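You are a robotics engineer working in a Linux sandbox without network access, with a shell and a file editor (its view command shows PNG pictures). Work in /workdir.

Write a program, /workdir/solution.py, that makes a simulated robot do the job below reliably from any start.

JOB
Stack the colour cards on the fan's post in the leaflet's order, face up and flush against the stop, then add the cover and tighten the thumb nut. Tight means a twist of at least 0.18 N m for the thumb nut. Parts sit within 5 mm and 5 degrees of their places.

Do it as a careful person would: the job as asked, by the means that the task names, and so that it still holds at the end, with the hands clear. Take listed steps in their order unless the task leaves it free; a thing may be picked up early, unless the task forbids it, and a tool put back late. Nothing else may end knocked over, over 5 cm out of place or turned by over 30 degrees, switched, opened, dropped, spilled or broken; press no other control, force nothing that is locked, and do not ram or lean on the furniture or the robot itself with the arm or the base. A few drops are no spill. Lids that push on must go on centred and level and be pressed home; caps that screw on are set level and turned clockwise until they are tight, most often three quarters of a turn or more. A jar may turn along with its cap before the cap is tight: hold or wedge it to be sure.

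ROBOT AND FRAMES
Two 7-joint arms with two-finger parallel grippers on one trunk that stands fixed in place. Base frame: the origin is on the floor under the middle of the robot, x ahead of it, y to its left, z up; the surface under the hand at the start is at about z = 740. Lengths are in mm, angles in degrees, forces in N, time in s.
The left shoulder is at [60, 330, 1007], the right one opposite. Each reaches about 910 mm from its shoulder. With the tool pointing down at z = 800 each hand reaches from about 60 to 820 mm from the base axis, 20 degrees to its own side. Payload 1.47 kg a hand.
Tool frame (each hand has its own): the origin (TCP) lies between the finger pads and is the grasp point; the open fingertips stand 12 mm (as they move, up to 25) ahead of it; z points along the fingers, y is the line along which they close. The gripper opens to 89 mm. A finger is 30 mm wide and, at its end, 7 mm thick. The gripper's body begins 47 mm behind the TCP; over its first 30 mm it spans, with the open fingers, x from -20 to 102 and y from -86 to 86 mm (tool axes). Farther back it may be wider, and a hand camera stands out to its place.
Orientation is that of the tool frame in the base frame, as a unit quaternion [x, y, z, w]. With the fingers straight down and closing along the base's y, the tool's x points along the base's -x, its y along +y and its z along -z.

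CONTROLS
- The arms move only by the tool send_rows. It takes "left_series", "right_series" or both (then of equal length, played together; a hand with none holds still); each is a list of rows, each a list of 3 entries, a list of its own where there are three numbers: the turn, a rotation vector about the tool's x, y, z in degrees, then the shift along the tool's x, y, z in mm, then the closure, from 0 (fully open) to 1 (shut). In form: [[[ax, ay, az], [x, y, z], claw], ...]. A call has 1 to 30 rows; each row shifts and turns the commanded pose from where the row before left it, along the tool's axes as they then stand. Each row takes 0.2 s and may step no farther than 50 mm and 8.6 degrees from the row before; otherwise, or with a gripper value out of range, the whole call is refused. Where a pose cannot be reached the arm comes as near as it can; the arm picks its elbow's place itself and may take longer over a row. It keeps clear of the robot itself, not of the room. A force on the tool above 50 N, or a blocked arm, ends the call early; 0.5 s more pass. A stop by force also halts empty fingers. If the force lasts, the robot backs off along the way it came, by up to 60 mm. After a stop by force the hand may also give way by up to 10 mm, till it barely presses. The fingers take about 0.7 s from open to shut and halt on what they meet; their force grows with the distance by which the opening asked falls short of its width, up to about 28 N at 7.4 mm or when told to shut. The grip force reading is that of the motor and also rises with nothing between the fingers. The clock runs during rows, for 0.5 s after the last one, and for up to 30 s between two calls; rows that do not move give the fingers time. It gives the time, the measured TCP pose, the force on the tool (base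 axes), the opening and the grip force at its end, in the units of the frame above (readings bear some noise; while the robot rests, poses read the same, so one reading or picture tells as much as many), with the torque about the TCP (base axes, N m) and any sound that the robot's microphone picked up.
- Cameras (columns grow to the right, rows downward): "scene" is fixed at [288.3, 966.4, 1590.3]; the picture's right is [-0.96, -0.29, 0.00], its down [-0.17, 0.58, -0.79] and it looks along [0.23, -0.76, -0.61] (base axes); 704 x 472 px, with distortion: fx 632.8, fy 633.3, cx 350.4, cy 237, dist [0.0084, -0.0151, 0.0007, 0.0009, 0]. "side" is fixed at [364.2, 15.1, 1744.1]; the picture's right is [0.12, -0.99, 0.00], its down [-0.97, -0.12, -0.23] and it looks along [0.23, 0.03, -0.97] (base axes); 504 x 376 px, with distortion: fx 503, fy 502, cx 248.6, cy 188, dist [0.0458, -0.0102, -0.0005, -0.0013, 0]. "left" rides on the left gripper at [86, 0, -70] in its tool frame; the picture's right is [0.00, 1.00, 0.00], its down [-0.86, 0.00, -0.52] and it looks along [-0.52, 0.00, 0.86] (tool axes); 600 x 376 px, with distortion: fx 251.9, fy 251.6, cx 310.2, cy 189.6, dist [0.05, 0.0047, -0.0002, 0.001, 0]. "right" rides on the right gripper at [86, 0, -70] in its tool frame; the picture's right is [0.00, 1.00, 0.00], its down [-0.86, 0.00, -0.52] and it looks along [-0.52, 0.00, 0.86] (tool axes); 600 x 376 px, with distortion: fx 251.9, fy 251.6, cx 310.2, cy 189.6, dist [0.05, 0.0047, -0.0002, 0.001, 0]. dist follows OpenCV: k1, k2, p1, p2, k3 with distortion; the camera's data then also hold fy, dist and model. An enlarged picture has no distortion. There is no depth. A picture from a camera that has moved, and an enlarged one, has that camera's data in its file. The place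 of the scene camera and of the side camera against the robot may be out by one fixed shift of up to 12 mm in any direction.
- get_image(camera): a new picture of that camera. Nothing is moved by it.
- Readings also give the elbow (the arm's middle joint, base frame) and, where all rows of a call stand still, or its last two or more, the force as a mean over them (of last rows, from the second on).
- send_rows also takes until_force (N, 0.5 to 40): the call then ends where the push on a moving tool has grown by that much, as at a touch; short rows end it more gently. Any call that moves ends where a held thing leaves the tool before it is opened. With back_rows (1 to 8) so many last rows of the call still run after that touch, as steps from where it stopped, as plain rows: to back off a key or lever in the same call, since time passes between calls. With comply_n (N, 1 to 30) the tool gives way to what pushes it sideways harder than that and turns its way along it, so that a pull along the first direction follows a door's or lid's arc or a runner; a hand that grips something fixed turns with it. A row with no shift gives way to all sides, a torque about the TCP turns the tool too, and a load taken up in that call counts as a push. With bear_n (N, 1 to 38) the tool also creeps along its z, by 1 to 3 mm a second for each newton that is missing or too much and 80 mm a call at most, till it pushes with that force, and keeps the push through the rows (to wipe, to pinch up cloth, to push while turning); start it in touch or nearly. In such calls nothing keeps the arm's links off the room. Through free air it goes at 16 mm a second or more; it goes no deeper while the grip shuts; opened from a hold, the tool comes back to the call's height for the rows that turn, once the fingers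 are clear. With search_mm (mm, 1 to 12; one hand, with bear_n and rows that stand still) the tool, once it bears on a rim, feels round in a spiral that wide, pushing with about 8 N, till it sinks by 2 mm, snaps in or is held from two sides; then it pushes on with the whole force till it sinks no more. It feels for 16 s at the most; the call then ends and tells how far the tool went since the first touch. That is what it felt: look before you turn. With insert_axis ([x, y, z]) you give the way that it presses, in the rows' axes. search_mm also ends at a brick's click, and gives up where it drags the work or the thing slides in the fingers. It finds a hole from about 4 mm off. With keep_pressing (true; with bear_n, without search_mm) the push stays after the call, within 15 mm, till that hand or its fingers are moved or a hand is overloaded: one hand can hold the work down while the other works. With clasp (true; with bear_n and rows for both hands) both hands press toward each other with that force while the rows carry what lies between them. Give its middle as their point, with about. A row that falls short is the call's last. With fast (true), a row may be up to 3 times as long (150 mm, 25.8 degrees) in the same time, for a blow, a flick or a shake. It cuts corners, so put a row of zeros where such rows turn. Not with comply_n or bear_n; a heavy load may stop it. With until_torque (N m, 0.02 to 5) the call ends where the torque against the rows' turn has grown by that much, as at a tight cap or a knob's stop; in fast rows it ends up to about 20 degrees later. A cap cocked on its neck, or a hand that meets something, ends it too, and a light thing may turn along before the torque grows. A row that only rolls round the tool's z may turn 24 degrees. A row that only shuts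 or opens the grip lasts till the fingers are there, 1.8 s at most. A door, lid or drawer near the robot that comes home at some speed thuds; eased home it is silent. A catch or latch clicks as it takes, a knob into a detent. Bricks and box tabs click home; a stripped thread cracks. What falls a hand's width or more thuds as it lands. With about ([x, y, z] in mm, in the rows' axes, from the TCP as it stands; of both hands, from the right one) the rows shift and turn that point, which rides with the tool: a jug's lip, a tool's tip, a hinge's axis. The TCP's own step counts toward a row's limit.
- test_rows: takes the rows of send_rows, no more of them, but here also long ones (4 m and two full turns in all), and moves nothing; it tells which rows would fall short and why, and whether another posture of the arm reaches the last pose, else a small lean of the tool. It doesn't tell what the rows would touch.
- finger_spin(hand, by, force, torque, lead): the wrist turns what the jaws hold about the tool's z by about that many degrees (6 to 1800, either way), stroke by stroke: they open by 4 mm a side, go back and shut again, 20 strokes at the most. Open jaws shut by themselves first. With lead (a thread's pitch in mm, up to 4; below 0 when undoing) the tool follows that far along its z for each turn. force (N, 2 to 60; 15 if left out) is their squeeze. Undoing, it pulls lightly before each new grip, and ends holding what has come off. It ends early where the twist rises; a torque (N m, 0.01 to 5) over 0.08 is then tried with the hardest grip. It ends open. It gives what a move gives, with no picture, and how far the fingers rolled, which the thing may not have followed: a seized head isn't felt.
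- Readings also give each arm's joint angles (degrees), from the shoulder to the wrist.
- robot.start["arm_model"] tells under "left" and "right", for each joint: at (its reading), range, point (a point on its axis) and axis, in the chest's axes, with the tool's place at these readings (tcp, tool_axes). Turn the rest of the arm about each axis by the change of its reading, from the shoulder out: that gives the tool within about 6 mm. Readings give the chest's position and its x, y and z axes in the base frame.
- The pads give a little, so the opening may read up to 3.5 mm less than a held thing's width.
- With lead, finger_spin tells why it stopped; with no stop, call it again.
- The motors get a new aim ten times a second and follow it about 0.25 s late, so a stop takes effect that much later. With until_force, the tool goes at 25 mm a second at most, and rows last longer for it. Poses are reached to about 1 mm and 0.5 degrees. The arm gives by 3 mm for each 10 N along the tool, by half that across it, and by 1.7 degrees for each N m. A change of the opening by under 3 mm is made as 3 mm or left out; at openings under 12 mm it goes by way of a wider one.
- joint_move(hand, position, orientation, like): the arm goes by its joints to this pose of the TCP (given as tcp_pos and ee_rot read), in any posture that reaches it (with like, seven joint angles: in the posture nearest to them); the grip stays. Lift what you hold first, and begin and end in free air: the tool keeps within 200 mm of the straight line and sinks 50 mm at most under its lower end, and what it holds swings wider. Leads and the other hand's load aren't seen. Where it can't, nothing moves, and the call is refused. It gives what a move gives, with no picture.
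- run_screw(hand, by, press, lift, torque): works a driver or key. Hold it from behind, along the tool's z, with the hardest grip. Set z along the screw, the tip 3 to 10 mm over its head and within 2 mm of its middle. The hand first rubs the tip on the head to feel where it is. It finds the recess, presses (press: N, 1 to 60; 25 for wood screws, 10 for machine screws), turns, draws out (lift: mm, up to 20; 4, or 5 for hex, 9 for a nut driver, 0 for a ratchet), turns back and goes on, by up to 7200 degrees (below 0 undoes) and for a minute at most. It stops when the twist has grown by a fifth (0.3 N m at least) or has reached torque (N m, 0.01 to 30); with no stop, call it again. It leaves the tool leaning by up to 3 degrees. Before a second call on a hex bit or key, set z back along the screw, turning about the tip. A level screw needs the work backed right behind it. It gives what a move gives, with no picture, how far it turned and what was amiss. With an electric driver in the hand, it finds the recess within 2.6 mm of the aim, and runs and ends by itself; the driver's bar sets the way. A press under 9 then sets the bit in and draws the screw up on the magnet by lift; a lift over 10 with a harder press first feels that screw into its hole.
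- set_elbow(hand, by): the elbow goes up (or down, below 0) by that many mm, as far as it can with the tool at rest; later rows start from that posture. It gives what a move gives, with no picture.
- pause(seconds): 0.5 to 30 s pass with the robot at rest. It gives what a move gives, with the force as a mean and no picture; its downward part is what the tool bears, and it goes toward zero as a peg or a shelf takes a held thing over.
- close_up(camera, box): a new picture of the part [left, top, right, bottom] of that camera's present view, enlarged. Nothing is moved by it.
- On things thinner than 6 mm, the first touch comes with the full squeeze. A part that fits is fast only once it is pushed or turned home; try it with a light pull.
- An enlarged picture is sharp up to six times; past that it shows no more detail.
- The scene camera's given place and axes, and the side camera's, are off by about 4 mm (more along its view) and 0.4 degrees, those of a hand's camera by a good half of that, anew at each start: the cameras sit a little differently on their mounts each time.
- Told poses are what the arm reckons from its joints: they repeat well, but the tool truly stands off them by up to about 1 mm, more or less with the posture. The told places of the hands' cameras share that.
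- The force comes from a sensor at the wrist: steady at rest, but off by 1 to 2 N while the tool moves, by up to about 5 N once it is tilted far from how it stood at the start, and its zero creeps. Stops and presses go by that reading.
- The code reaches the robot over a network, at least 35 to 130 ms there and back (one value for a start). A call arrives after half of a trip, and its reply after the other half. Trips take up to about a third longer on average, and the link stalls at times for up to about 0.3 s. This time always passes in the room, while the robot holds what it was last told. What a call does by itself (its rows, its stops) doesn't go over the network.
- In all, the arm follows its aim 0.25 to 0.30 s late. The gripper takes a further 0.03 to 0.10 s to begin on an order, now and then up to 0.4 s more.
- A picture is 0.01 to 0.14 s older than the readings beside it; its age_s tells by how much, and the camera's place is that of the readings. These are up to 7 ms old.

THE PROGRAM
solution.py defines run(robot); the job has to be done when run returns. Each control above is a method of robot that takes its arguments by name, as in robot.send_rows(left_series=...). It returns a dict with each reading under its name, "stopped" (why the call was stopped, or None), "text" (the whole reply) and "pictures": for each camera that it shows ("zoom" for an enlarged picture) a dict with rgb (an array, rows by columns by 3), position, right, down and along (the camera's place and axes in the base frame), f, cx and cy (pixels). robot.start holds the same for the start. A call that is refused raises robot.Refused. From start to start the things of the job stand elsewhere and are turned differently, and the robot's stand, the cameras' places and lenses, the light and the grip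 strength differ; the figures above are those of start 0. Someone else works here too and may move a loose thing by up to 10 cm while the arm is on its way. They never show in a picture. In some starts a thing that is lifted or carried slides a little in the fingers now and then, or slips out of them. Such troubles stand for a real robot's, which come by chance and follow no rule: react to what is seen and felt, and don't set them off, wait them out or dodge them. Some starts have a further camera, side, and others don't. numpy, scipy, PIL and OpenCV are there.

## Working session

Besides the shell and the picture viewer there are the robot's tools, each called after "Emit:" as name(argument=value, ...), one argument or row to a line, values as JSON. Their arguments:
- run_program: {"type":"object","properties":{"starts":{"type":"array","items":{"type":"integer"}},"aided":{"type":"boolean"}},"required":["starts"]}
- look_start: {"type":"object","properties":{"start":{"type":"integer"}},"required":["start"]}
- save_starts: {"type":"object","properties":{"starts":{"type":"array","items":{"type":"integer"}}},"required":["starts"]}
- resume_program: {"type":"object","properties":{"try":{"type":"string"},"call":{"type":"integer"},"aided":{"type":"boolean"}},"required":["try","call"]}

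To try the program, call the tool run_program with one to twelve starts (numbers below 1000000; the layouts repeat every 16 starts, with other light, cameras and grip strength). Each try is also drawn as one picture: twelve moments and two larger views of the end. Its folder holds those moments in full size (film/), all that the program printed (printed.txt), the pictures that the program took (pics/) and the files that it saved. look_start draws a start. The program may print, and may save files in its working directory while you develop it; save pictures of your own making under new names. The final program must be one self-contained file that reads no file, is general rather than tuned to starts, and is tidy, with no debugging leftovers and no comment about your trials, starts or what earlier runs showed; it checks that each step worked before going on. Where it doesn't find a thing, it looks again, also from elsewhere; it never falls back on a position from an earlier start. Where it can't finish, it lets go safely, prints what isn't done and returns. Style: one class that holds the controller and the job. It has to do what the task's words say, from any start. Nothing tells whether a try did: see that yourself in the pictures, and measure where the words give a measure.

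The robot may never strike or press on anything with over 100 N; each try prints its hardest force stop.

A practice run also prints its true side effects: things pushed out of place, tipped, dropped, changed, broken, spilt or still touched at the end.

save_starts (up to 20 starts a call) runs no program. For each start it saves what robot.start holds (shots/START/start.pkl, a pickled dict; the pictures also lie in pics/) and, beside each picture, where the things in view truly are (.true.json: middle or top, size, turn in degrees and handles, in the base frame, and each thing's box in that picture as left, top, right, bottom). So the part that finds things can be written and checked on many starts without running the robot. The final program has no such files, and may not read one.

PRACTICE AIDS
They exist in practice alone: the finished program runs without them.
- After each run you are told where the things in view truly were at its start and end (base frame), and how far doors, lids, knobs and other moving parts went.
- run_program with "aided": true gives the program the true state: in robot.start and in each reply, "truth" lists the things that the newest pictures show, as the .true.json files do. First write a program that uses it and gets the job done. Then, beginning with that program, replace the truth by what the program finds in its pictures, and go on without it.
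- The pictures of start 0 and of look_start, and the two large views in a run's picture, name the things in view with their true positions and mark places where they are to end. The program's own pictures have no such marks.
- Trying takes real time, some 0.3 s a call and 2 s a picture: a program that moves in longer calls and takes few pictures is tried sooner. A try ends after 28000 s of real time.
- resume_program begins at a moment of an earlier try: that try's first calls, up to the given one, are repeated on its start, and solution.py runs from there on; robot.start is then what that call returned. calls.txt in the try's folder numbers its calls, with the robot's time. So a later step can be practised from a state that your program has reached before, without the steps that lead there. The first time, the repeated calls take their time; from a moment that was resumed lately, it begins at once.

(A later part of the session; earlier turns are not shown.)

View /workdir/tmp/scene0.png

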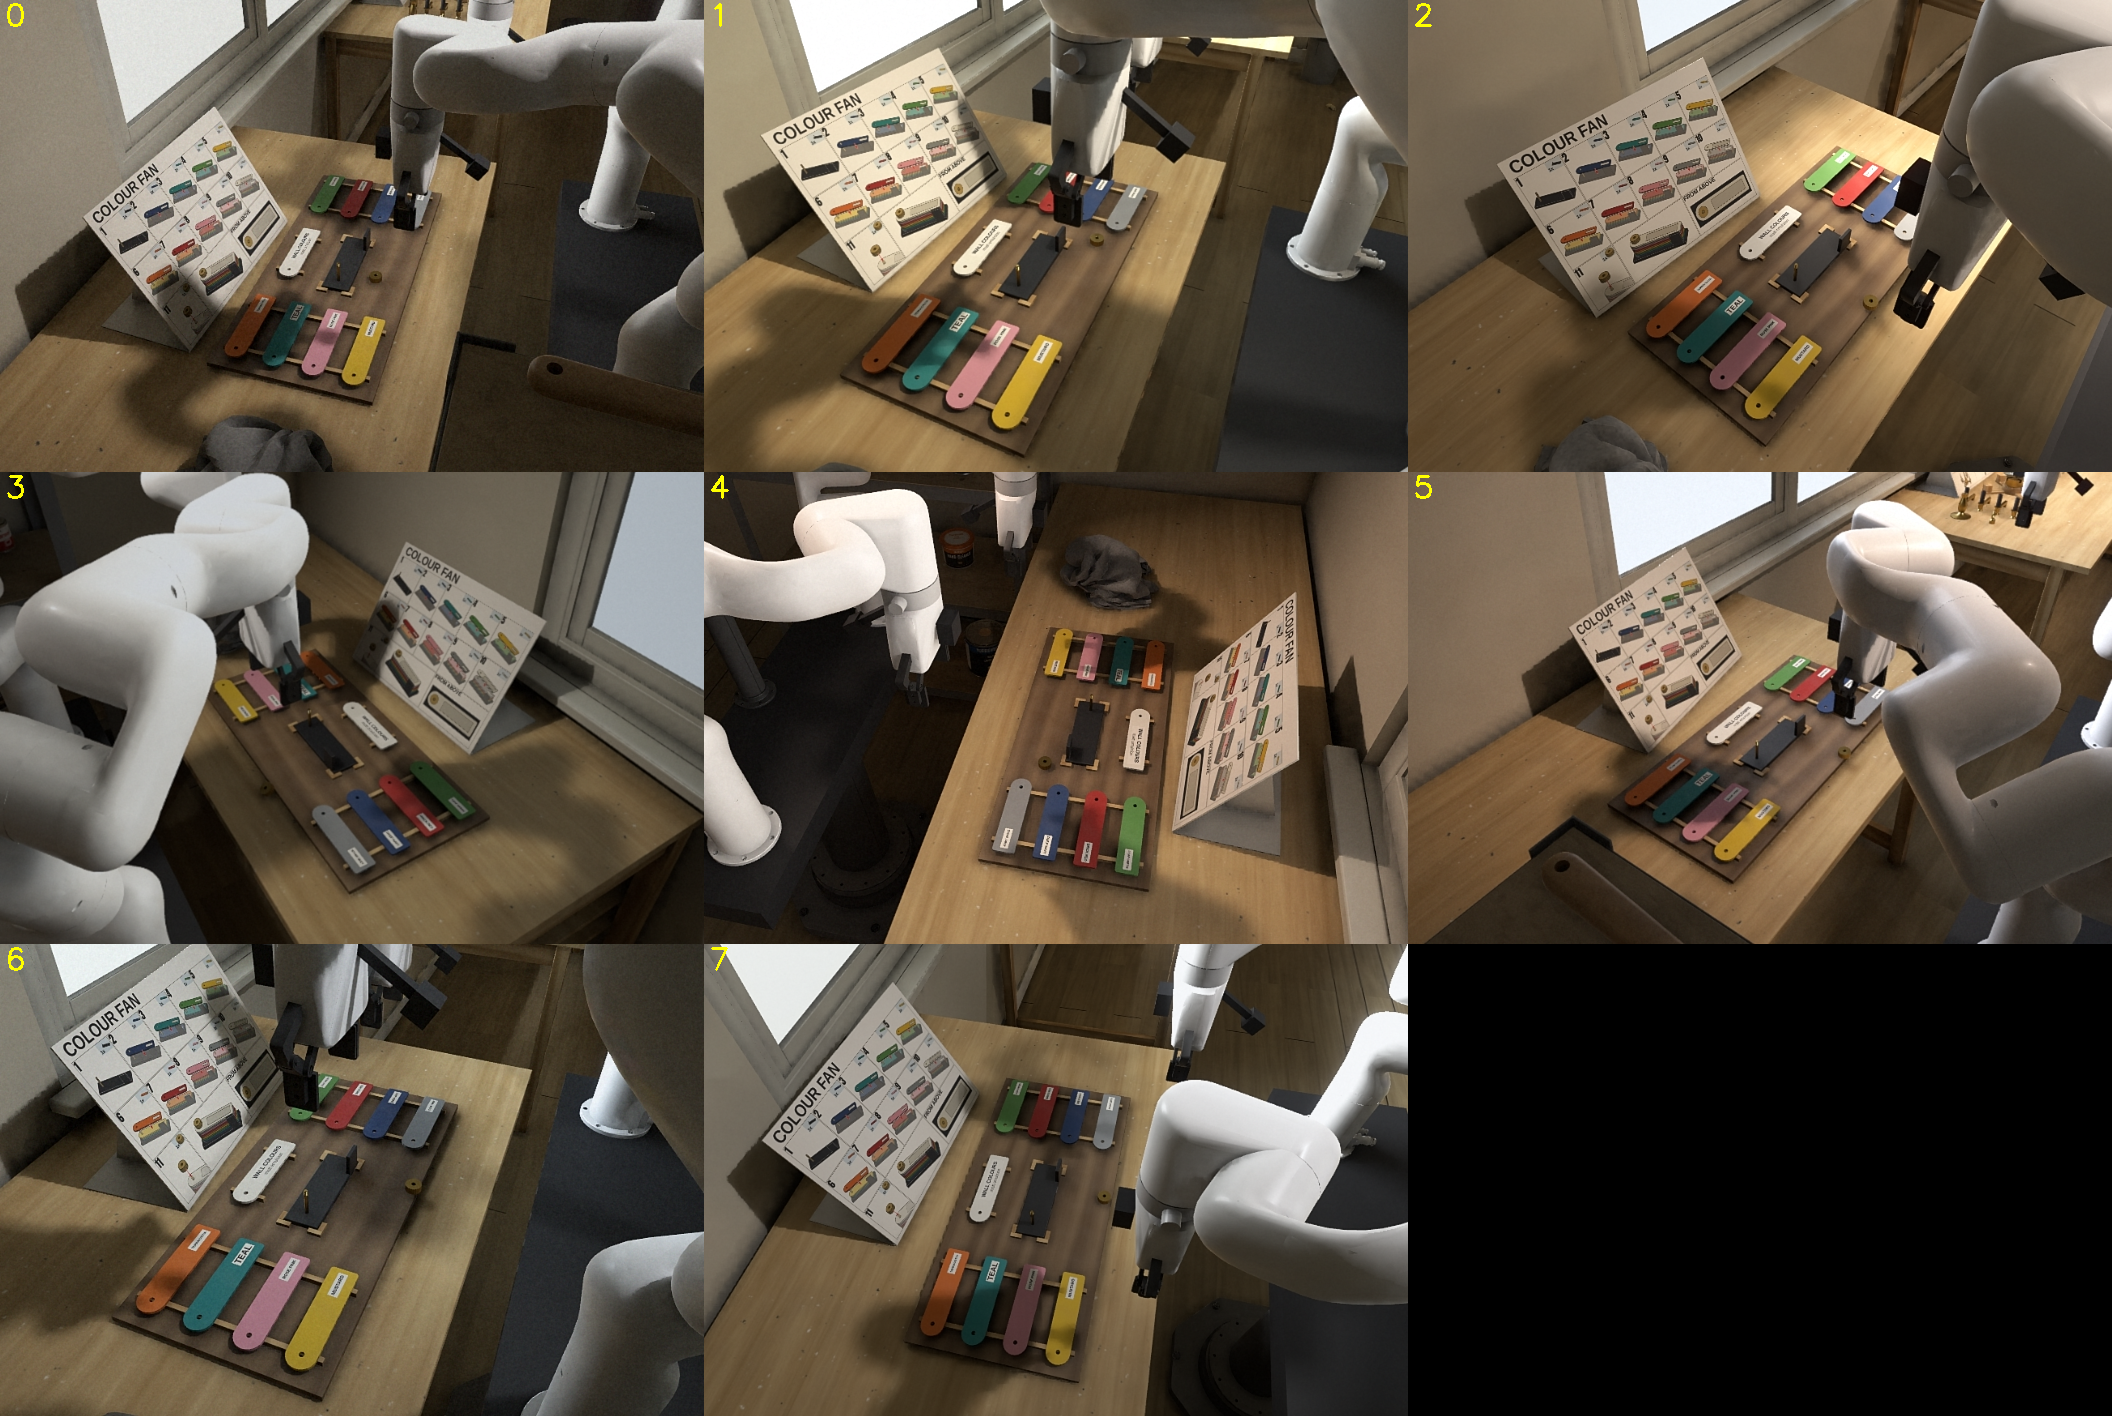

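View /workdir/tmp/scene1.png

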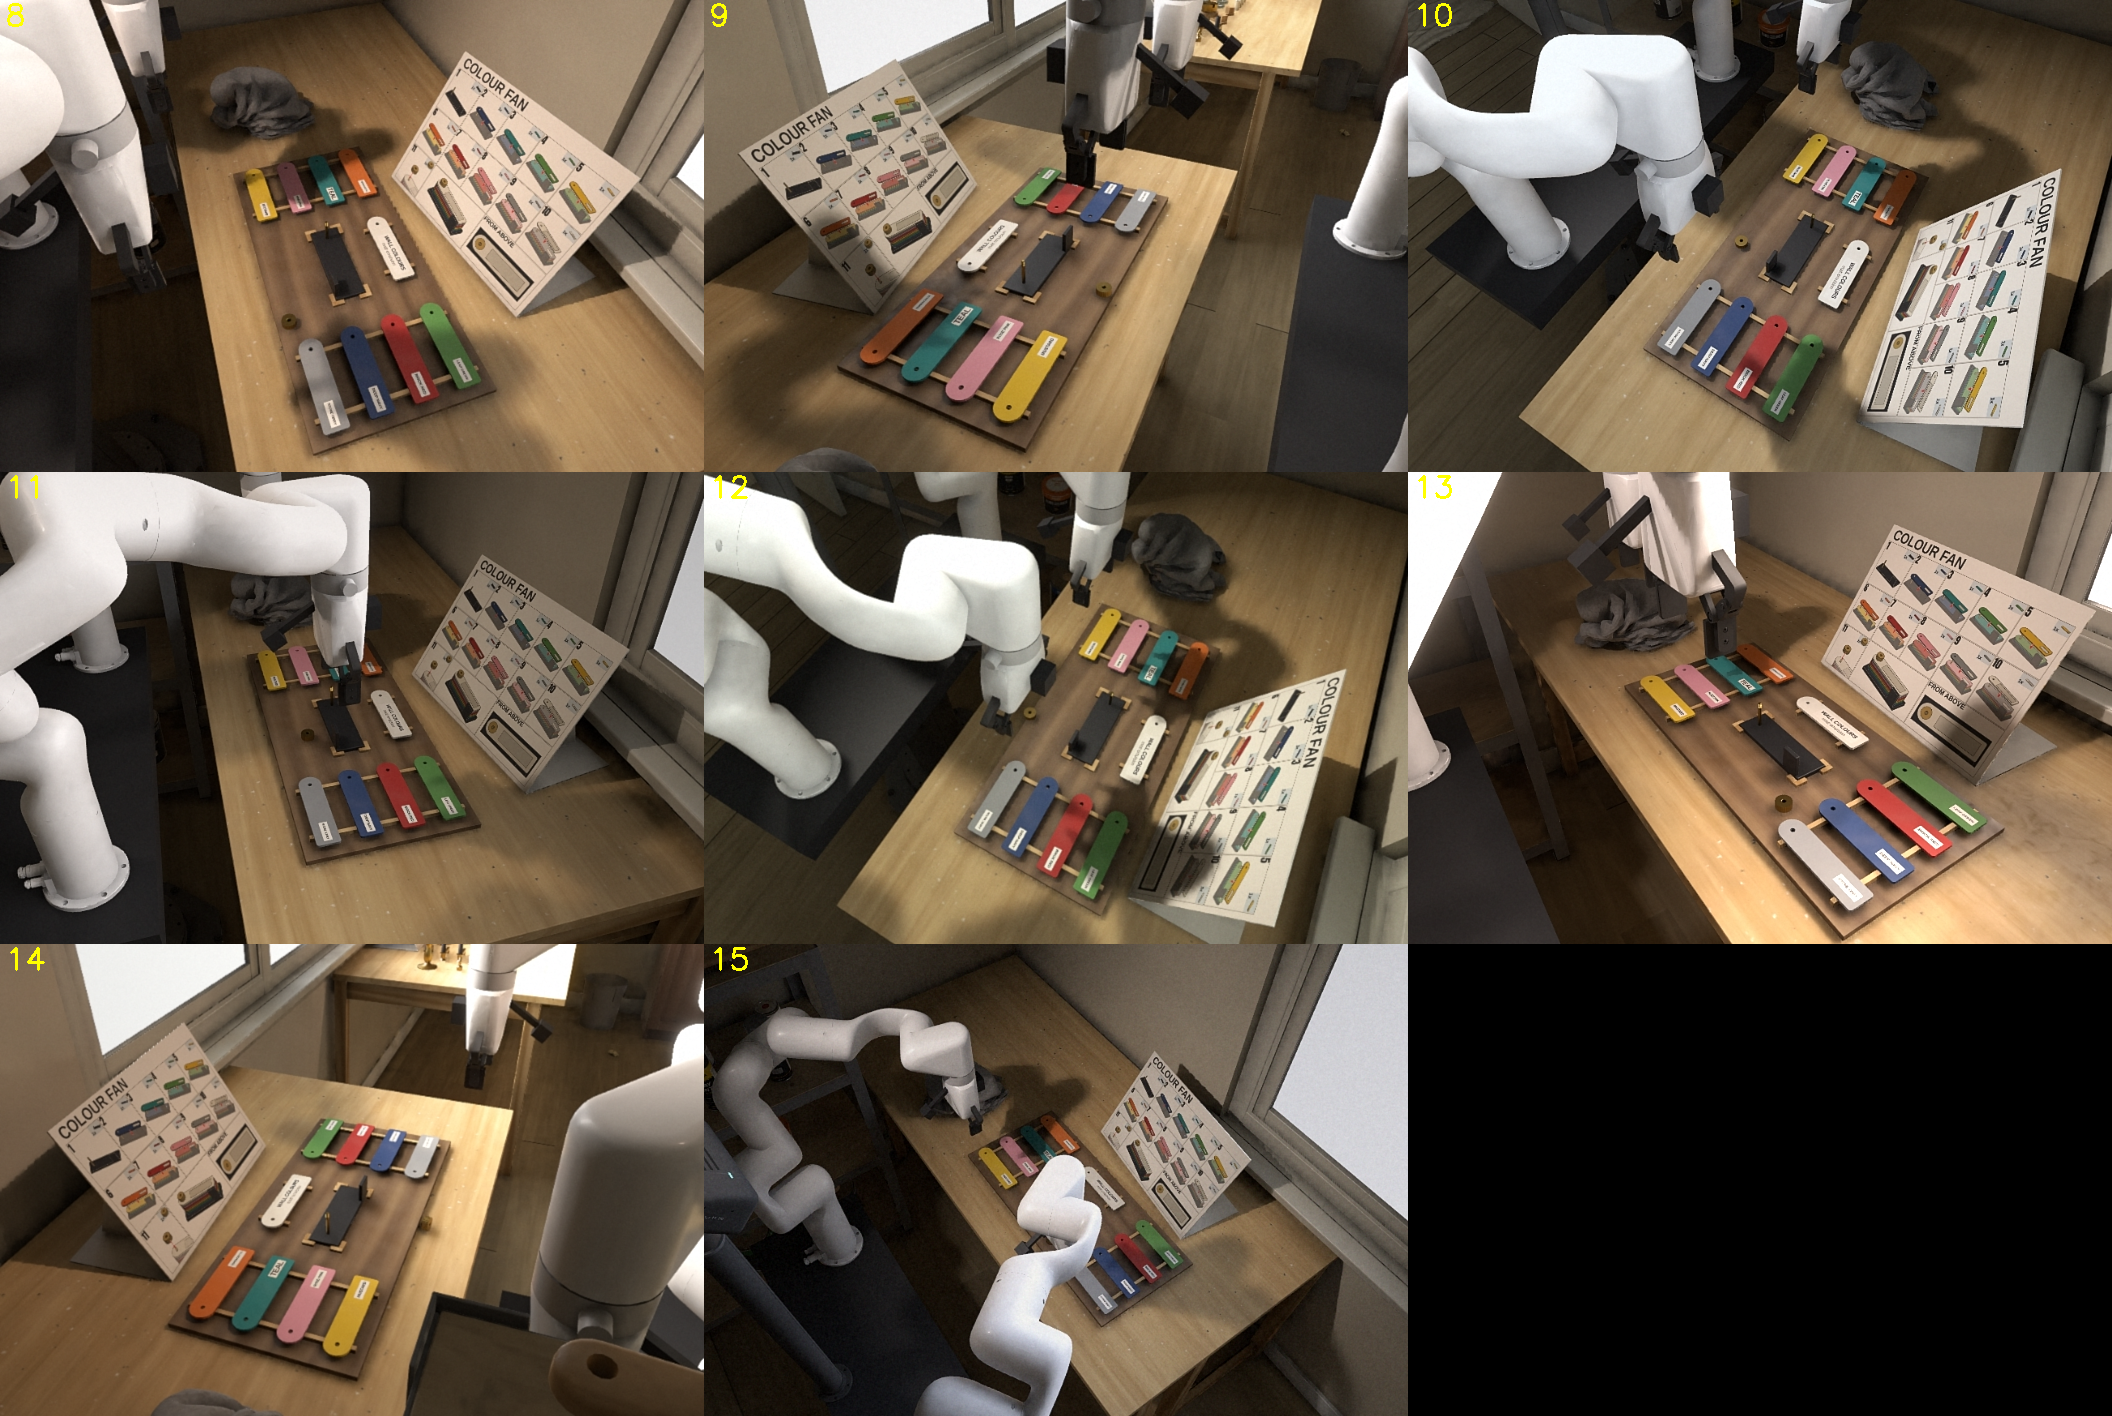

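```bash
cd /workdir; python3 -c "
import json,pickle,glob
for s in range(16):
    T={}
    for f in glob.glob(f'shots/{s}/pics/*.true.json'):
        for t in json.load(open(f))['things']:
            if 'size' in t or t['name'] not in T: T[t['name']]=t
    st=pickle.load(open(f'shots/{s}/start.pkl','rb'))
    b=T['colour fan board']['centre']
    n=T.get('thumb nut',{})
    print('==',s,st['left_tcp_pos'],st['right_tcp_pos'],st['left_ee_rot'],st['right_ee_rot'],len(st['pictures']),'board',b,T['colour fan board']['yaw'],'nut',n.get('centre'),n.get('tilt'))
    print('      ',st['left_joint angles'],st['right_joint angles'])
    print('      ',[ (k,T[k].get('centre'),T[k].get('size')) for k in T if not any(w in k for w in ['card','fan','nut'])], set(T[k]['yaw'] for k in T if 'card' in k or 'fan' in k), [(k[:4],T[k]['centre'][0]-b[0],T[k]['centre'][1]-b[1]) for k in sorted(T) if 'card' in k][:3])
"
```

```text
== 0 [425.0, 183.7, 1044.2] [368.6, -132.7, 1089.5] [0.0, 1.0, 0.0, 0.001] [-0.001, 1.0, 0.0, 0.0] 4 board [590.0, 20.0, 750.0] -90.0 nut [512.0, 49.0, 759.0] 0
       [39.2, -17.5, -14.9, 121.5, -4.6, 75.4, -154.0] [59.6, -23.5, -21.3, 118.1, -8.4, 84.1, -139.2]
       [] {-90.0} [('blue', -36.0, -225.0), ('gree', 108.0, -225.0), ('grey', -108.0, -225.0)]
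== 1 [385.1, 71.2, 1052.4] [430.8, -264.5, 1035.2] [-0.001, 1.0, 0.0, 0.0] [-0.001, 1.0, 0.002, -0.001] 4 board [540.0, -80.0, 750.0] -90.0 nut [451.0, -187.0, 759.0] 0
       [39.9, -12.3, -1.2, 115.9, -0.3, 76.4, -141.2] [88.3, -47.0, -55.8, 122.8, -37.0, 88.5, -135.9]
       [] {-90.0} [('blue', -36.0, -225.0), ('gree', 108.0, -225.0), ('grey', -108.0, -225.0)]
== 2 [385.2, 257.3, 1100.6] [449.9, -109.1, 1004.2] [-0.001, 1.0, 0.0, 0.001] [0.0, 1.0, 0.0, 0.0] 4 board [640.0, 70.0, 750.0] -90.0 nut [499.0, 86.0, 759.0] 0
       [59.4, -35.0, -32.4, 120.4, -18.0, 90.2, -148.0] [29.9, -5.4, -0.4, 116.7, 0.0, 68.6, -150.4]
       [] {-90.0} [('blue', -36.0, -225.0), ('gree', 108.0, -225.0), ('grey', -108.0, -225.0)]
== 3 [432.5, 164.9, 1032.2] [366.9, -136.7, 1086.2] [0.0, 1.0, 0.0, 0.0] [-0.001, 1.0, 0.0, 0.0] 4 board [540.0, 20.0, 750.0] -90.0 nut [379.0, -25.0, 750.0] 33
       [39.6, -14.2, -14.0, 120.6, -3.6, 73.3, -152.9] [59.7, -24.4, -21.5, 119.2, -8.8, 83.8, -139.2]
       [] {-90.0} [('blue', -36.0, -225.0), ('gree', 108.0, -225.0), ('grey', -108.0, -225.0)]
== 4 [452.0, 217.5, 1024.9] [416.7, -201.2, 1090.5] [-0.001, 1.0, -0.001, 0.0] [-0.001, 1.0, 0.0, 0.001] 4 board [640.0, 20.0, 750.0] -90.0 nut [564.0, -77.0, 759.0] 0
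       [74.6, -22.8, -50.2, 121.0, -17.9, 74.8, -148.4] [80.5, -30.8, -45.3, 115.0, -21.4, 87.8, -139.7]
       [('grey t-shirt', [602.0, 548.0, 781.0], None)] {-90.0} [('blue', -36.0, -225.0), ('gree', 108.0, -225.0), ('grey', -108.0, -225.0)]
== 5 [395.6, 238.6, 1062.4] [395.7, -548.4, 1094.6] [0.003, 1.0, 0.0, 0.001] [0.0, 1.0, 0.0, 0.0] 4 board [640.0, 120.0, 750.0] -90.0 nut [496.0, 60.0, 759.0] 0
       [82.1, -43.7, -46.1, 123.9, -30.0, 89.6, -134.9] [-51.3, -15.6, 15.4, 111.5, 4.1, 83.5, 143.1]
       [] {-90.0} [('blue', -36.0, -225.0), ('gree', 108.0, -225.0), ('grey', -108.0, -225.0)]
== 6 [388.6, 251.8, 1100.6] [451.3, -103.4, 997.7] [0.0, 1.0, -0.001, 0.001] [0.0, 1.0, 0.0, 0.0] 4 board [490.0, 70.0, 750.0] -90.0 nut [348.0, 13.0, 759.0] 0
       [59.7, -34.0, -32.5, 119.8, -17.4, 89.6, -148.0] [30.1, -4.4, 0.0, 116.8, 0.0, 67.6, -149.9]
       [('leaflet', [774.0, -19.0, 873.0], [420.0, 193.0, 265.0])] {-90.0} [('blue', -36.0, -225.0), ('gree', 108.0, -225.0), ('grey', -108.0, -225.0)]
== 7 [430.4, 171.1, 1001.6] [424.7, -184.7, 1031.6] [-0.001, 1.0, 0.0, 0.0] [-0.001, 1.0, 0.0, 0.001] 4 board [640.0, -30.0, 750.0] -90.0 nut [506.0, -59.0, 759.0] 0
       [39.0, -14.4, -14.4, 125.8, -3.8, 68.3, -153.4] [81.4, -28.0, -49.0, 122.6, -21.4, 77.4, -139.3]
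       [('grey t-shirt', [602.0, 498.0, 781.0], None)] {-90.0} [('blue', -36.0, -225.0), ('gree', 108.0, -225.0), ('grey', -108.0, -225.0)]
== 8 [402.6, 229.2, 1050.9] [364.4, -144.4, 1082.6] [-0.003, 1.0, 0.0, 0.001] [-0.001, 1.0, -0.001, 0.001] 4 board [640.0, 20.0, 750.0] -90.0 nut [512.0, -80.0, 759.0] 0
       [36.4, -24.9, -16.2, 126.2, -6.9, 77.9, -156.6] [59.5, -25.8, -21.8, 120.7, -9.5, 83.6, -139.2]
       [] {-90.0} [('blue', -36.0, -225.0), ('gree', 108.0, -225.0), ('grey', -108.0, -225.0)]
== 9 [436.1, 153.3, 1060.4] [456.0, -225.9, 1005.3] [0.004, 1.0, 0.001, 0.001] [-0.002, 1.0, 0.002, 0.0] 4 board [590.0, 20.0, 750.0] -90.0 nut [455.0, 39.0, 759.0] 0
       [40.4, -12.8, -13.5, 114.7, -3.2, 77.7, -152.4] [90.1, -33.6, -61.9, 122.5, -29.9, 76.8, -140.0]
       [] {-90.0} [('blue', -36.0, -225.0), ('gree', 108.0, -225.0), ('grey', -108.0, -225.0)]
== 10 [444.1, 129.4, 1012.1] [446.7, -276.6, 1020.9] [0.0, 1.0, 0.0, 0.0] [-0.001, 1.0, 0.0, -0.001] 4 board [540.0, -80.0, 750.0] -90.0 nut [425.0, -124.0, 759.0] 0
       [47.0, -8.8, -18.2, 118.6, -2.9, 69.9, -150.0] [85.5, -42.4, -58.7, 122.9, -35.4, 83.9, -140.7]
       [('grey t-shirt', [502.0, 448.0, 781.0], None)] {-90.0} [('blue', -36.0, -225.0), ('gree', 108.0, -225.0), ('grey', -108.0, -225.0)]
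== 11 [441.7, 138.7, 1019.4] [471.6, -308.2, 1023.1] [0.0, 1.0, 0.0, 0.0] [0.0, 1.0, 0.0, 0.0] 4 board [540.0, -80.0, 750.0] -90.0 nut [460.0, -103.0, 759.0] 0
       [40.3, -10.1, -12.6, 118.8, -2.3, 71.0, -151.4] [69.3, -25.5, -56.0, 120.2, -21.6, 75.8, -158.4]
       [('grey t-shirt', [502.0, 448.0, 781.0], None)] {-90.0} [('blue', -36.0, -225.0), ('gree', 108.0, -225.0), ('grey', -108.0, -225.0)]
== 12 [433.9, 161.6, 994.6] [446.0, -122.6, 993.0] [0.001, 1.0, 0.0, 0.001] [0.0, 1.0, 0.0, 0.0] 4 board [540.0, 20.0, 750.0] -90.0 nut [393.0, -20.0, 759.0] 0
       [39.1, -12.8, -13.7, 125.5, -3.3, 66.9, -153.0] [41.7, -7.0, -12.8, 120.1, -1.7, 66.7, -150.4]
       [('leaflet', [814.0, -41.0, 873.0], [420.0, 193.0, 265.0]), ('grey t-shirt', [503.0, 548.0, 781.0], None)] {-90.0} [('blue', -36.0, -225.0), ('gree', 108.0, -225.0), ('grey', -108.0, -225.0)]
== 13 [475.1, 256.3, 1009.1] [377.0, -106.3, 1097.5] [-0.002, 1.0, -0.001, 0.0] [-0.001, 1.0, 0.0, 0.001] 4 board [590.0, 20.0, 750.0] -90.0 nut [504.0, -94.0, 759.0] 0
       [77.8, -23.0, -59.0, 120.6, -20.5, 72.8, -152.5] [51.2, -17.9, -13.2, 113.2, -4.1, 84.1, -141.0]
       [('grey t-shirt', [553.0, 548.0, 781.0], None)] {-90.0} [('blue', -36.0, -225.0), ('gree', 108.0, -225.0), ('grey', -108.0, -225.0)]
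== 14 [269.6, 535.8, 1034.0] [435.4, -156.8, 995.0] [0.0, 1.0, 0.0, 0.0] [-0.001, 1.0, 0.0, 0.0] 4 board [640.0, 20.0, 750.0] -90.0 nut [477.0, -13.0, 752.0] 90
       [-41.3, -36.8, -2.4, 138.3, -1.4, 78.5, 137.1] [83.3, -20.3, -52.2, 124.3, -17.1, 69.4, -140.9]
       [('grey t-shirt', [602.0, 548.0, 781.0], None)] {-90.0} [('blue', -36.0, -225.0), ('gree', 108.0, -225.0), ('grey', -108.0, -225.0)]
== 15 [465.8, 302.6, 1015.6] [439.3, -146.2, 1045.0] [0.0, 1.0, 0.0, 0.0] [0.0, 1.0, 0.0, 0.0] 4 board [640.0, 70.0, 750.0] -90.0 nut [524.0, 14.0, 759.0] 0
       [74.3, -30.1, -58.3, 121.9, -26.1, 76.6, -153.7] [83.4, -18.7, -49.8, 115.6, -14.5, 77.1, -141.6]
       [('grey t-shirt', [602.0, 598.0, 781.0], None)] {-90.0} [('blue', -36.0, -225.0), ('gree', 108.0, -225.0), ('grey', -108.0, -225.0)]
```

View /workdir/tmp/left0.png

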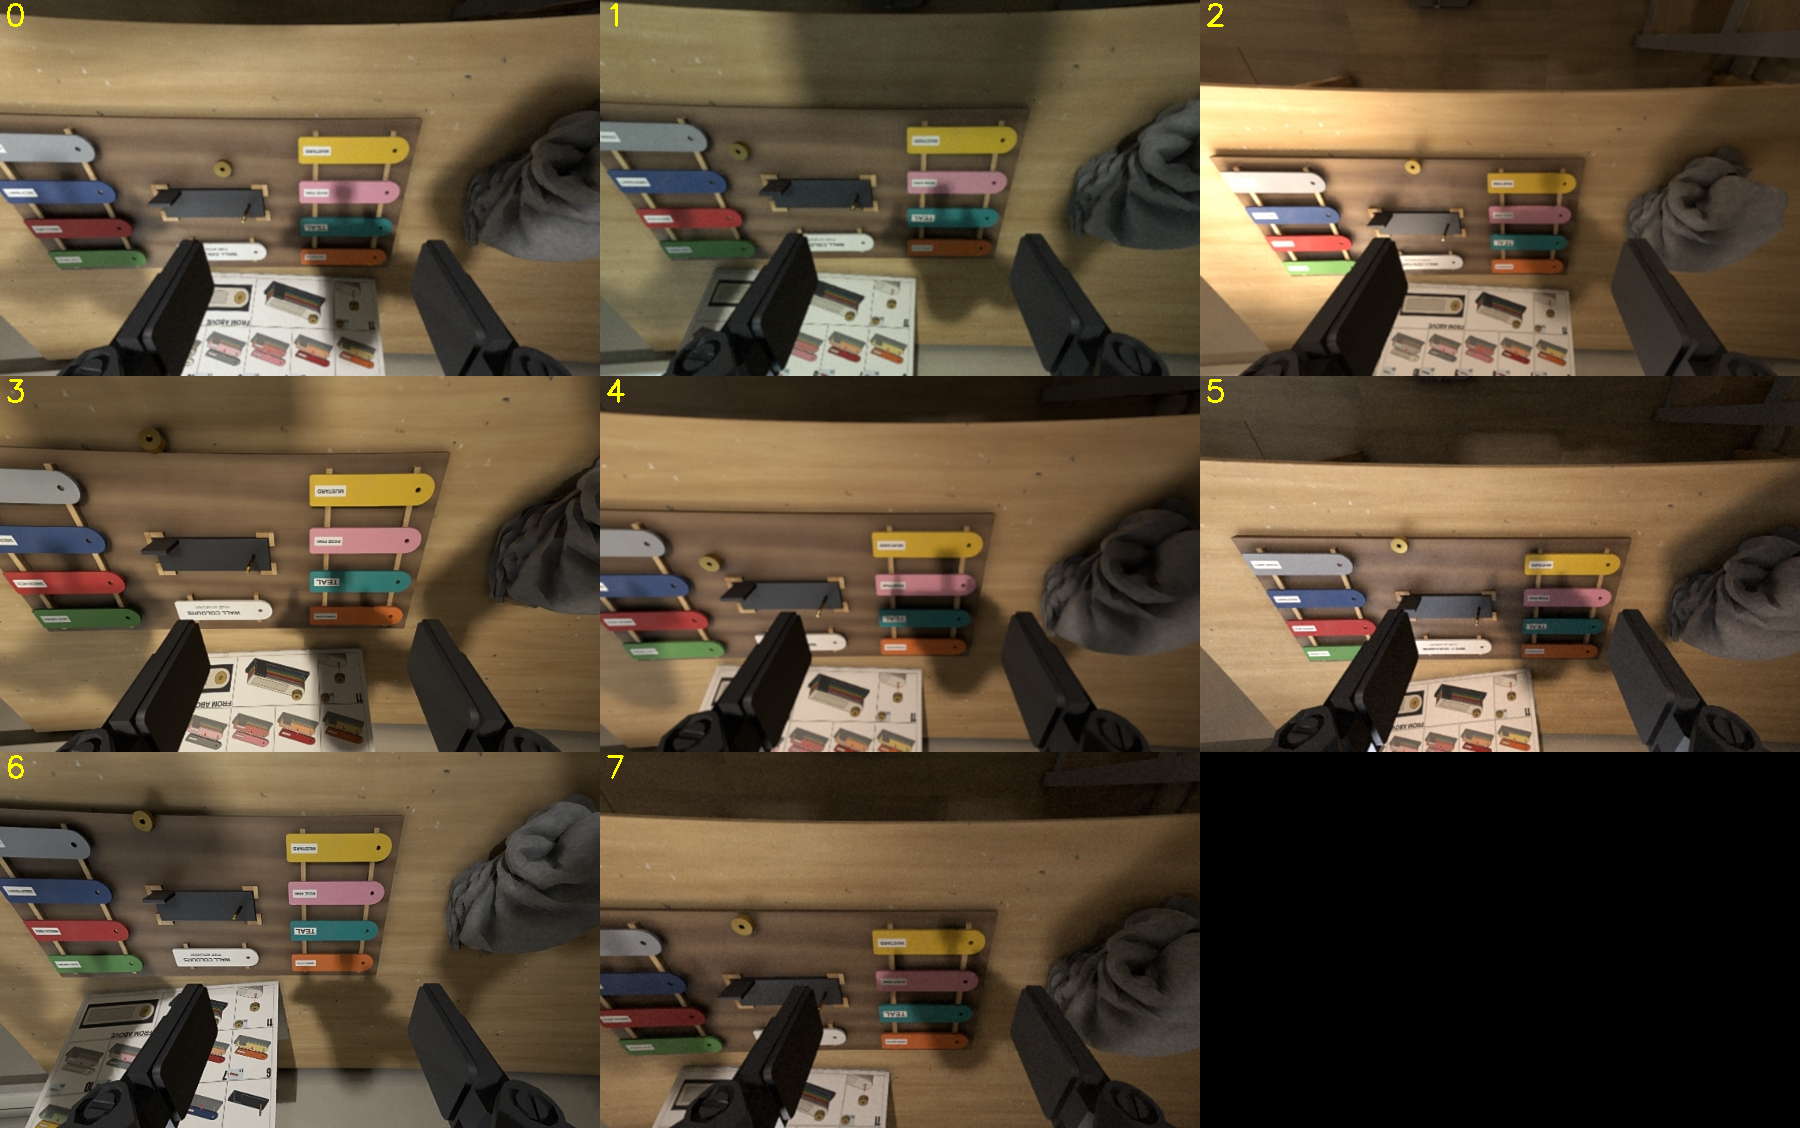

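```bash
cd /workdir; cat > solution.py <<'EOF'
import numpy as np, cv2, pickle
from scipy.spatial.transform import Rotation as Rot

def down(yaw):
    # tool x heading in degrees
    a=np.radians(yaw)
    x=np.array([np.cos(a),np.sin(a),0]); z=np.array([0,0,-1.0])
    return np.column_stack([x,np.cross(z,x),z])

def run(robot):
    st=[robot.start]
    def show(tag,r):
        st[0]=r if 'right_tcp_pos' in r else st[0]
        print('##',tag); print(r['text'])
        return r
    def rows(hand,p,R,claw,step=30):
        p0=np.array(st[0][hand+'_tcp_pos']); R0=Rot.from_quat(st[0][hand+'_ee_rot']).as_matrix()
        rv=Rot.from_matrix(R0.T@R).as_rotvec(degrees=True)
        n=int(max(1,np.ceil(np.linalg.norm(p-p0)/step),np.ceil(np.linalg.norm(rv)/8)))
        out=[];Rc=R0
        for i in range(n):
            out.append([list(rv/n),list(Rc.T@(p-p0)/n),claw])
            Rc=Rc@Rot.from_rotvec(rv/n,degrees=True).as_matrix()
        return out
    def go(hand,p,R,claw=0):
        r=robot.send_rows(**{hand+'_series':rows(hand,np.array(p,float),R,claw)})
        show('go %s %s'%(hand,p),r); print(r.keys(), list(r.get('pictures',{})))
    r=robot.close_up(camera='scene',box=[75,100,295,355]); show('cu',r)
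    print({k:(v.shape if k=='rgb' else v) for k,v in r['pictures']['zoom'].items()})
    r=robot.close_up(camera='side',box=[115,0,345,125]); show('cu',r)
    r=robot.close_up(camera='scene',box=[305,220,395,300]); show('cu',r)
    r=robot.close_up(camera='side',box=[210,165,320,240]); show('cu',r)
    r=robot.joint_move(hand='left',position=[400,400,1000],orientation=list(Rot.from_matrix(down(90)).as_quat())); show('jm',r)
    go('right',[580,20,900],down(90))
    r=robot.get_image(camera='right'); show('img',r)
    print({k:(v.shape if k=='rgb' else v) for k,v in r['pictures']['right'].items()})
    go('right',[580,20,830],down(90),0.35)
    r=robot.get_image(camera='right')
    r=robot.close_up(camera='right',box=[235,60,385,200])
    print({k:(v.shape if k=='rgb' else v) for k,v in r['pictures']['zoom'].items()})
    go('right',[580,-70,840],down(90),0.35)
    r=robot.get_image(camera='right')
    go('right',[512,49,800],down(90),0.35)
    r=robot.get_image(camera='right')
    r=robot.close_up(camera='right',box=[235,150,385,290])
    go('right',[554,-205,850],down(90),0.35)
    r=robot.get_image(camera='right')
    go('right',[554,-205,790],down(90),0.35)
    r=robot.get_image(camera='right')
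    go('right',[554,-205,900],down(90),0)
    go('right',[620,0,960],down(180),0)
    r=robot.get_image(camera='right')
    go('right',[620,0,960],Rot.from_euler('y',-30,degrees=True).as_matrix()@down(180),0)
    r=robot.get_image(camera='right')
    r=robot.close_up(camera='right',box=[100,60,520,340])
    r=robot.test_rows(right_series=[[[0,0,0],[0,0,400],0]]); print(r)
EOF
```

```text
(no output)
```

Emit:
run_program(
  starts=[0],
)

```text
start 0: the program ran to its end; ended at 26 s after 26 calls; force stops 0; side effects: fan back tipped; picture: runs/003_start0/film.png
truly, at the start (base frame, mm): blue colour card middle [554.0, -205.0, 763.0], turned -90.0 degrees; teal colour card middle [626.0, 245.0, 763.0], turned -90.0 degrees; green colour card middle [698.0, -205.0, 763.0], turned -90.0 degrees; yellow colour card middle [482.0, 245.0, 763.0], turned -90.0 degrees; orange colour card middle [698.0, 245.0, 763.0], turned -90.0 degrees; red colour card middle [626.0, -205.0, 763.0], turned -90.0 degrees; pink colour card middle [554.0, 245.0, 763.0], turned -90.0 degrees; grey colour card middle [482.0, -205.0, 763.0], turned -90.0 degrees; fan cover middle [685.0, 20.0, 763.0], turned -90.0 degrees; thumb nut middle [512.0, 49.0, 759.0], turned -96.0 degrees; fan back middle [580.0, 20.0, 779.0], turned -90.0 degrees; colour fan board middle [590.0, 20.0, 750.0], turned -90.0 degrees
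truly, at the end (base frame, mm): blue colour card middle [554.0, -205.0, 763.0], turned -90.0 degrees; teal colour card middle [626.0, 245.0, 763.0], turned -90.0 degrees; green colour card middle [698.0, -205.0, 763.0], turned -90.0 degrees; yellow colour card middle [482.0, 245.0, 763.0], turned -90.0 degrees; orange colour card middle [698.0, 245.0, 763.0], turned -90.0 degrees; red colour card middle [626.0, -205.0, 763.0], turned -90.0 degrees; pink colour card middle [554.0, 245.0, 763.0], turned -90.0 degrees; grey colour card middle [482.0, -205.0, 763.0], turned -90.0 degrees; fan cover middle [685.0, 20.0, 763.0], turned -90.0 degrees; thumb nut middle [512.0, 49.0, 759.0], turned -96.0 degrees; fan back middle [623.0, -131.0, 777.0], turned 121.0 degrees; colour fan board middle [590.0, 20.0, 750.0], turned -90.0 degrees; leaflet middle [867.0, 105.0, 873.0], turned -93.0 degrees; grey t-shirt middle [552.0, 548.0, 781.0], its own corners (two of the hem, then the upper outer ends) [[684.0, 547.0, 743.0], [537.0, 524.0, 742.0], [649.0, 653.0, 741.0], [637.0, 482.0, 741.0]], the middle of its top edge [423.0, 573.0, 747.0], 13% lying open
, 132.3, 41.5, 87.8, 39.5]
left_elbow: [93.0, 108.1, 1202.1]
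right_tcp_pos: [619.6, -0.1, 960.8]
right_ee_rot: [-0.003, 1.0, 0.001, 0.0]
right_contact_force: [0.0, 0.0, -0.1]
right_moment: [0.02, 0.0, 0.02]
right_opening: 88.7
right_grip_force: 0.2
right_joint angles: [37.9, 38.6, -12.2, 64.2, 7.9, 77.9, -153.7]
right_elbow: [243.0, -202.0, 1204.0]
right joints allow a turn about the tool's z of: [350.0, -20.0]
chest position: [-0.0, 0.2, 1006.9]
chest axes: [[1.0, 0.0001, 0.0], [-0.0001, 1.0, 0.0], [0.0, 0.0, 1.0]]
dict_keys(['stopped', 'text', 'time', 'left_tcp_pos', 'left_ee_rot', 'left_contact_force', 'left_moment', 'left_opening', 'left_grip_force', 'left_joint angles', 'left_elbow', 'right_tcp_pos', 'right_ee_rot', 'right_contact_force', 'right_moment', 'right_opening', 'right_grip_force', 'right_joint angles', 'right_elbow', "right joints allow a turn about the tool's z of", 'chest position', 'chest axes', 'pictures']) []
## go right [620, 0, 960]
time: 25.4
left_tcp_pos: [399.9, 399.6, 999.8]
left_ee_rot: [0.707, 0.708, -0.001, 0.001]
left_contact_force: [0.2, 0.2, 0.0]
left_moment: [-0.02, 0.04, 0.0]
left_opening: 88.7
left_grip_force: 0.0
left_joint angles: [-87.6, -54.5, 54.3, 132.3, 41.5, 87.8, 39.6]
left_elbow: [93.0, 108.1, 1202.1]
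right_tcp_pos: [620.1, -0.2, 960.7]
right_ee_rot: [0.004, 0.966, 0.001, 0.259]
right_contact_force: [-0.3, 0.5, -0.3]
right_moment: [-0.07, -0.06, -0.03]
right_opening: 88.7
right_grip_force: 0.0
right_joint angles: [56.0, 21.1, -24.7, 102.9, -14.3, 33.5, -134.7]
right_elbow: [161.9, -217.9, 1263.0]
right joints allow a turn about the tool's z of: [330.0, -50.0]
chest position: [-0.0, 0.1, 1006.9]
chest axes: [[1.0, 0.0, 0.0], [0.0, 1.0, 0.0], [0.0, 0.0, 1.0]]
dict_keys(['stopped', 'text', 'time', 'left_tcp_pos', 'left_ee_rot', 'left_contact_force', 'left_moment', 'left_opening', 'left_grip_force', 'left_joint angles', 'left_elbow', 'right_tcp_pos', 'right_ee_rot', 'right_contact_force', 'right_moment', 'right_opening', 'right_grip_force', 'right_joint angles', 'right_elbow', "right joints allow a turn about the tool's z of", 'chest position', 'chest axes', 'pictures']) []
{'stopped': None, 'text': 'right hand would fall short: row 1 (row 1: the arm is stretched; short by 49.0 mm and 0.0 degrees; no clear posture reaches the last pose from here)', 'right hand would fall short': 'row 1 (row 1: the arm is stretched; short by 49.0 mm and 0.0 degrees; no clear posture reaches the last pose from here)', 'pictures': {}}
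```

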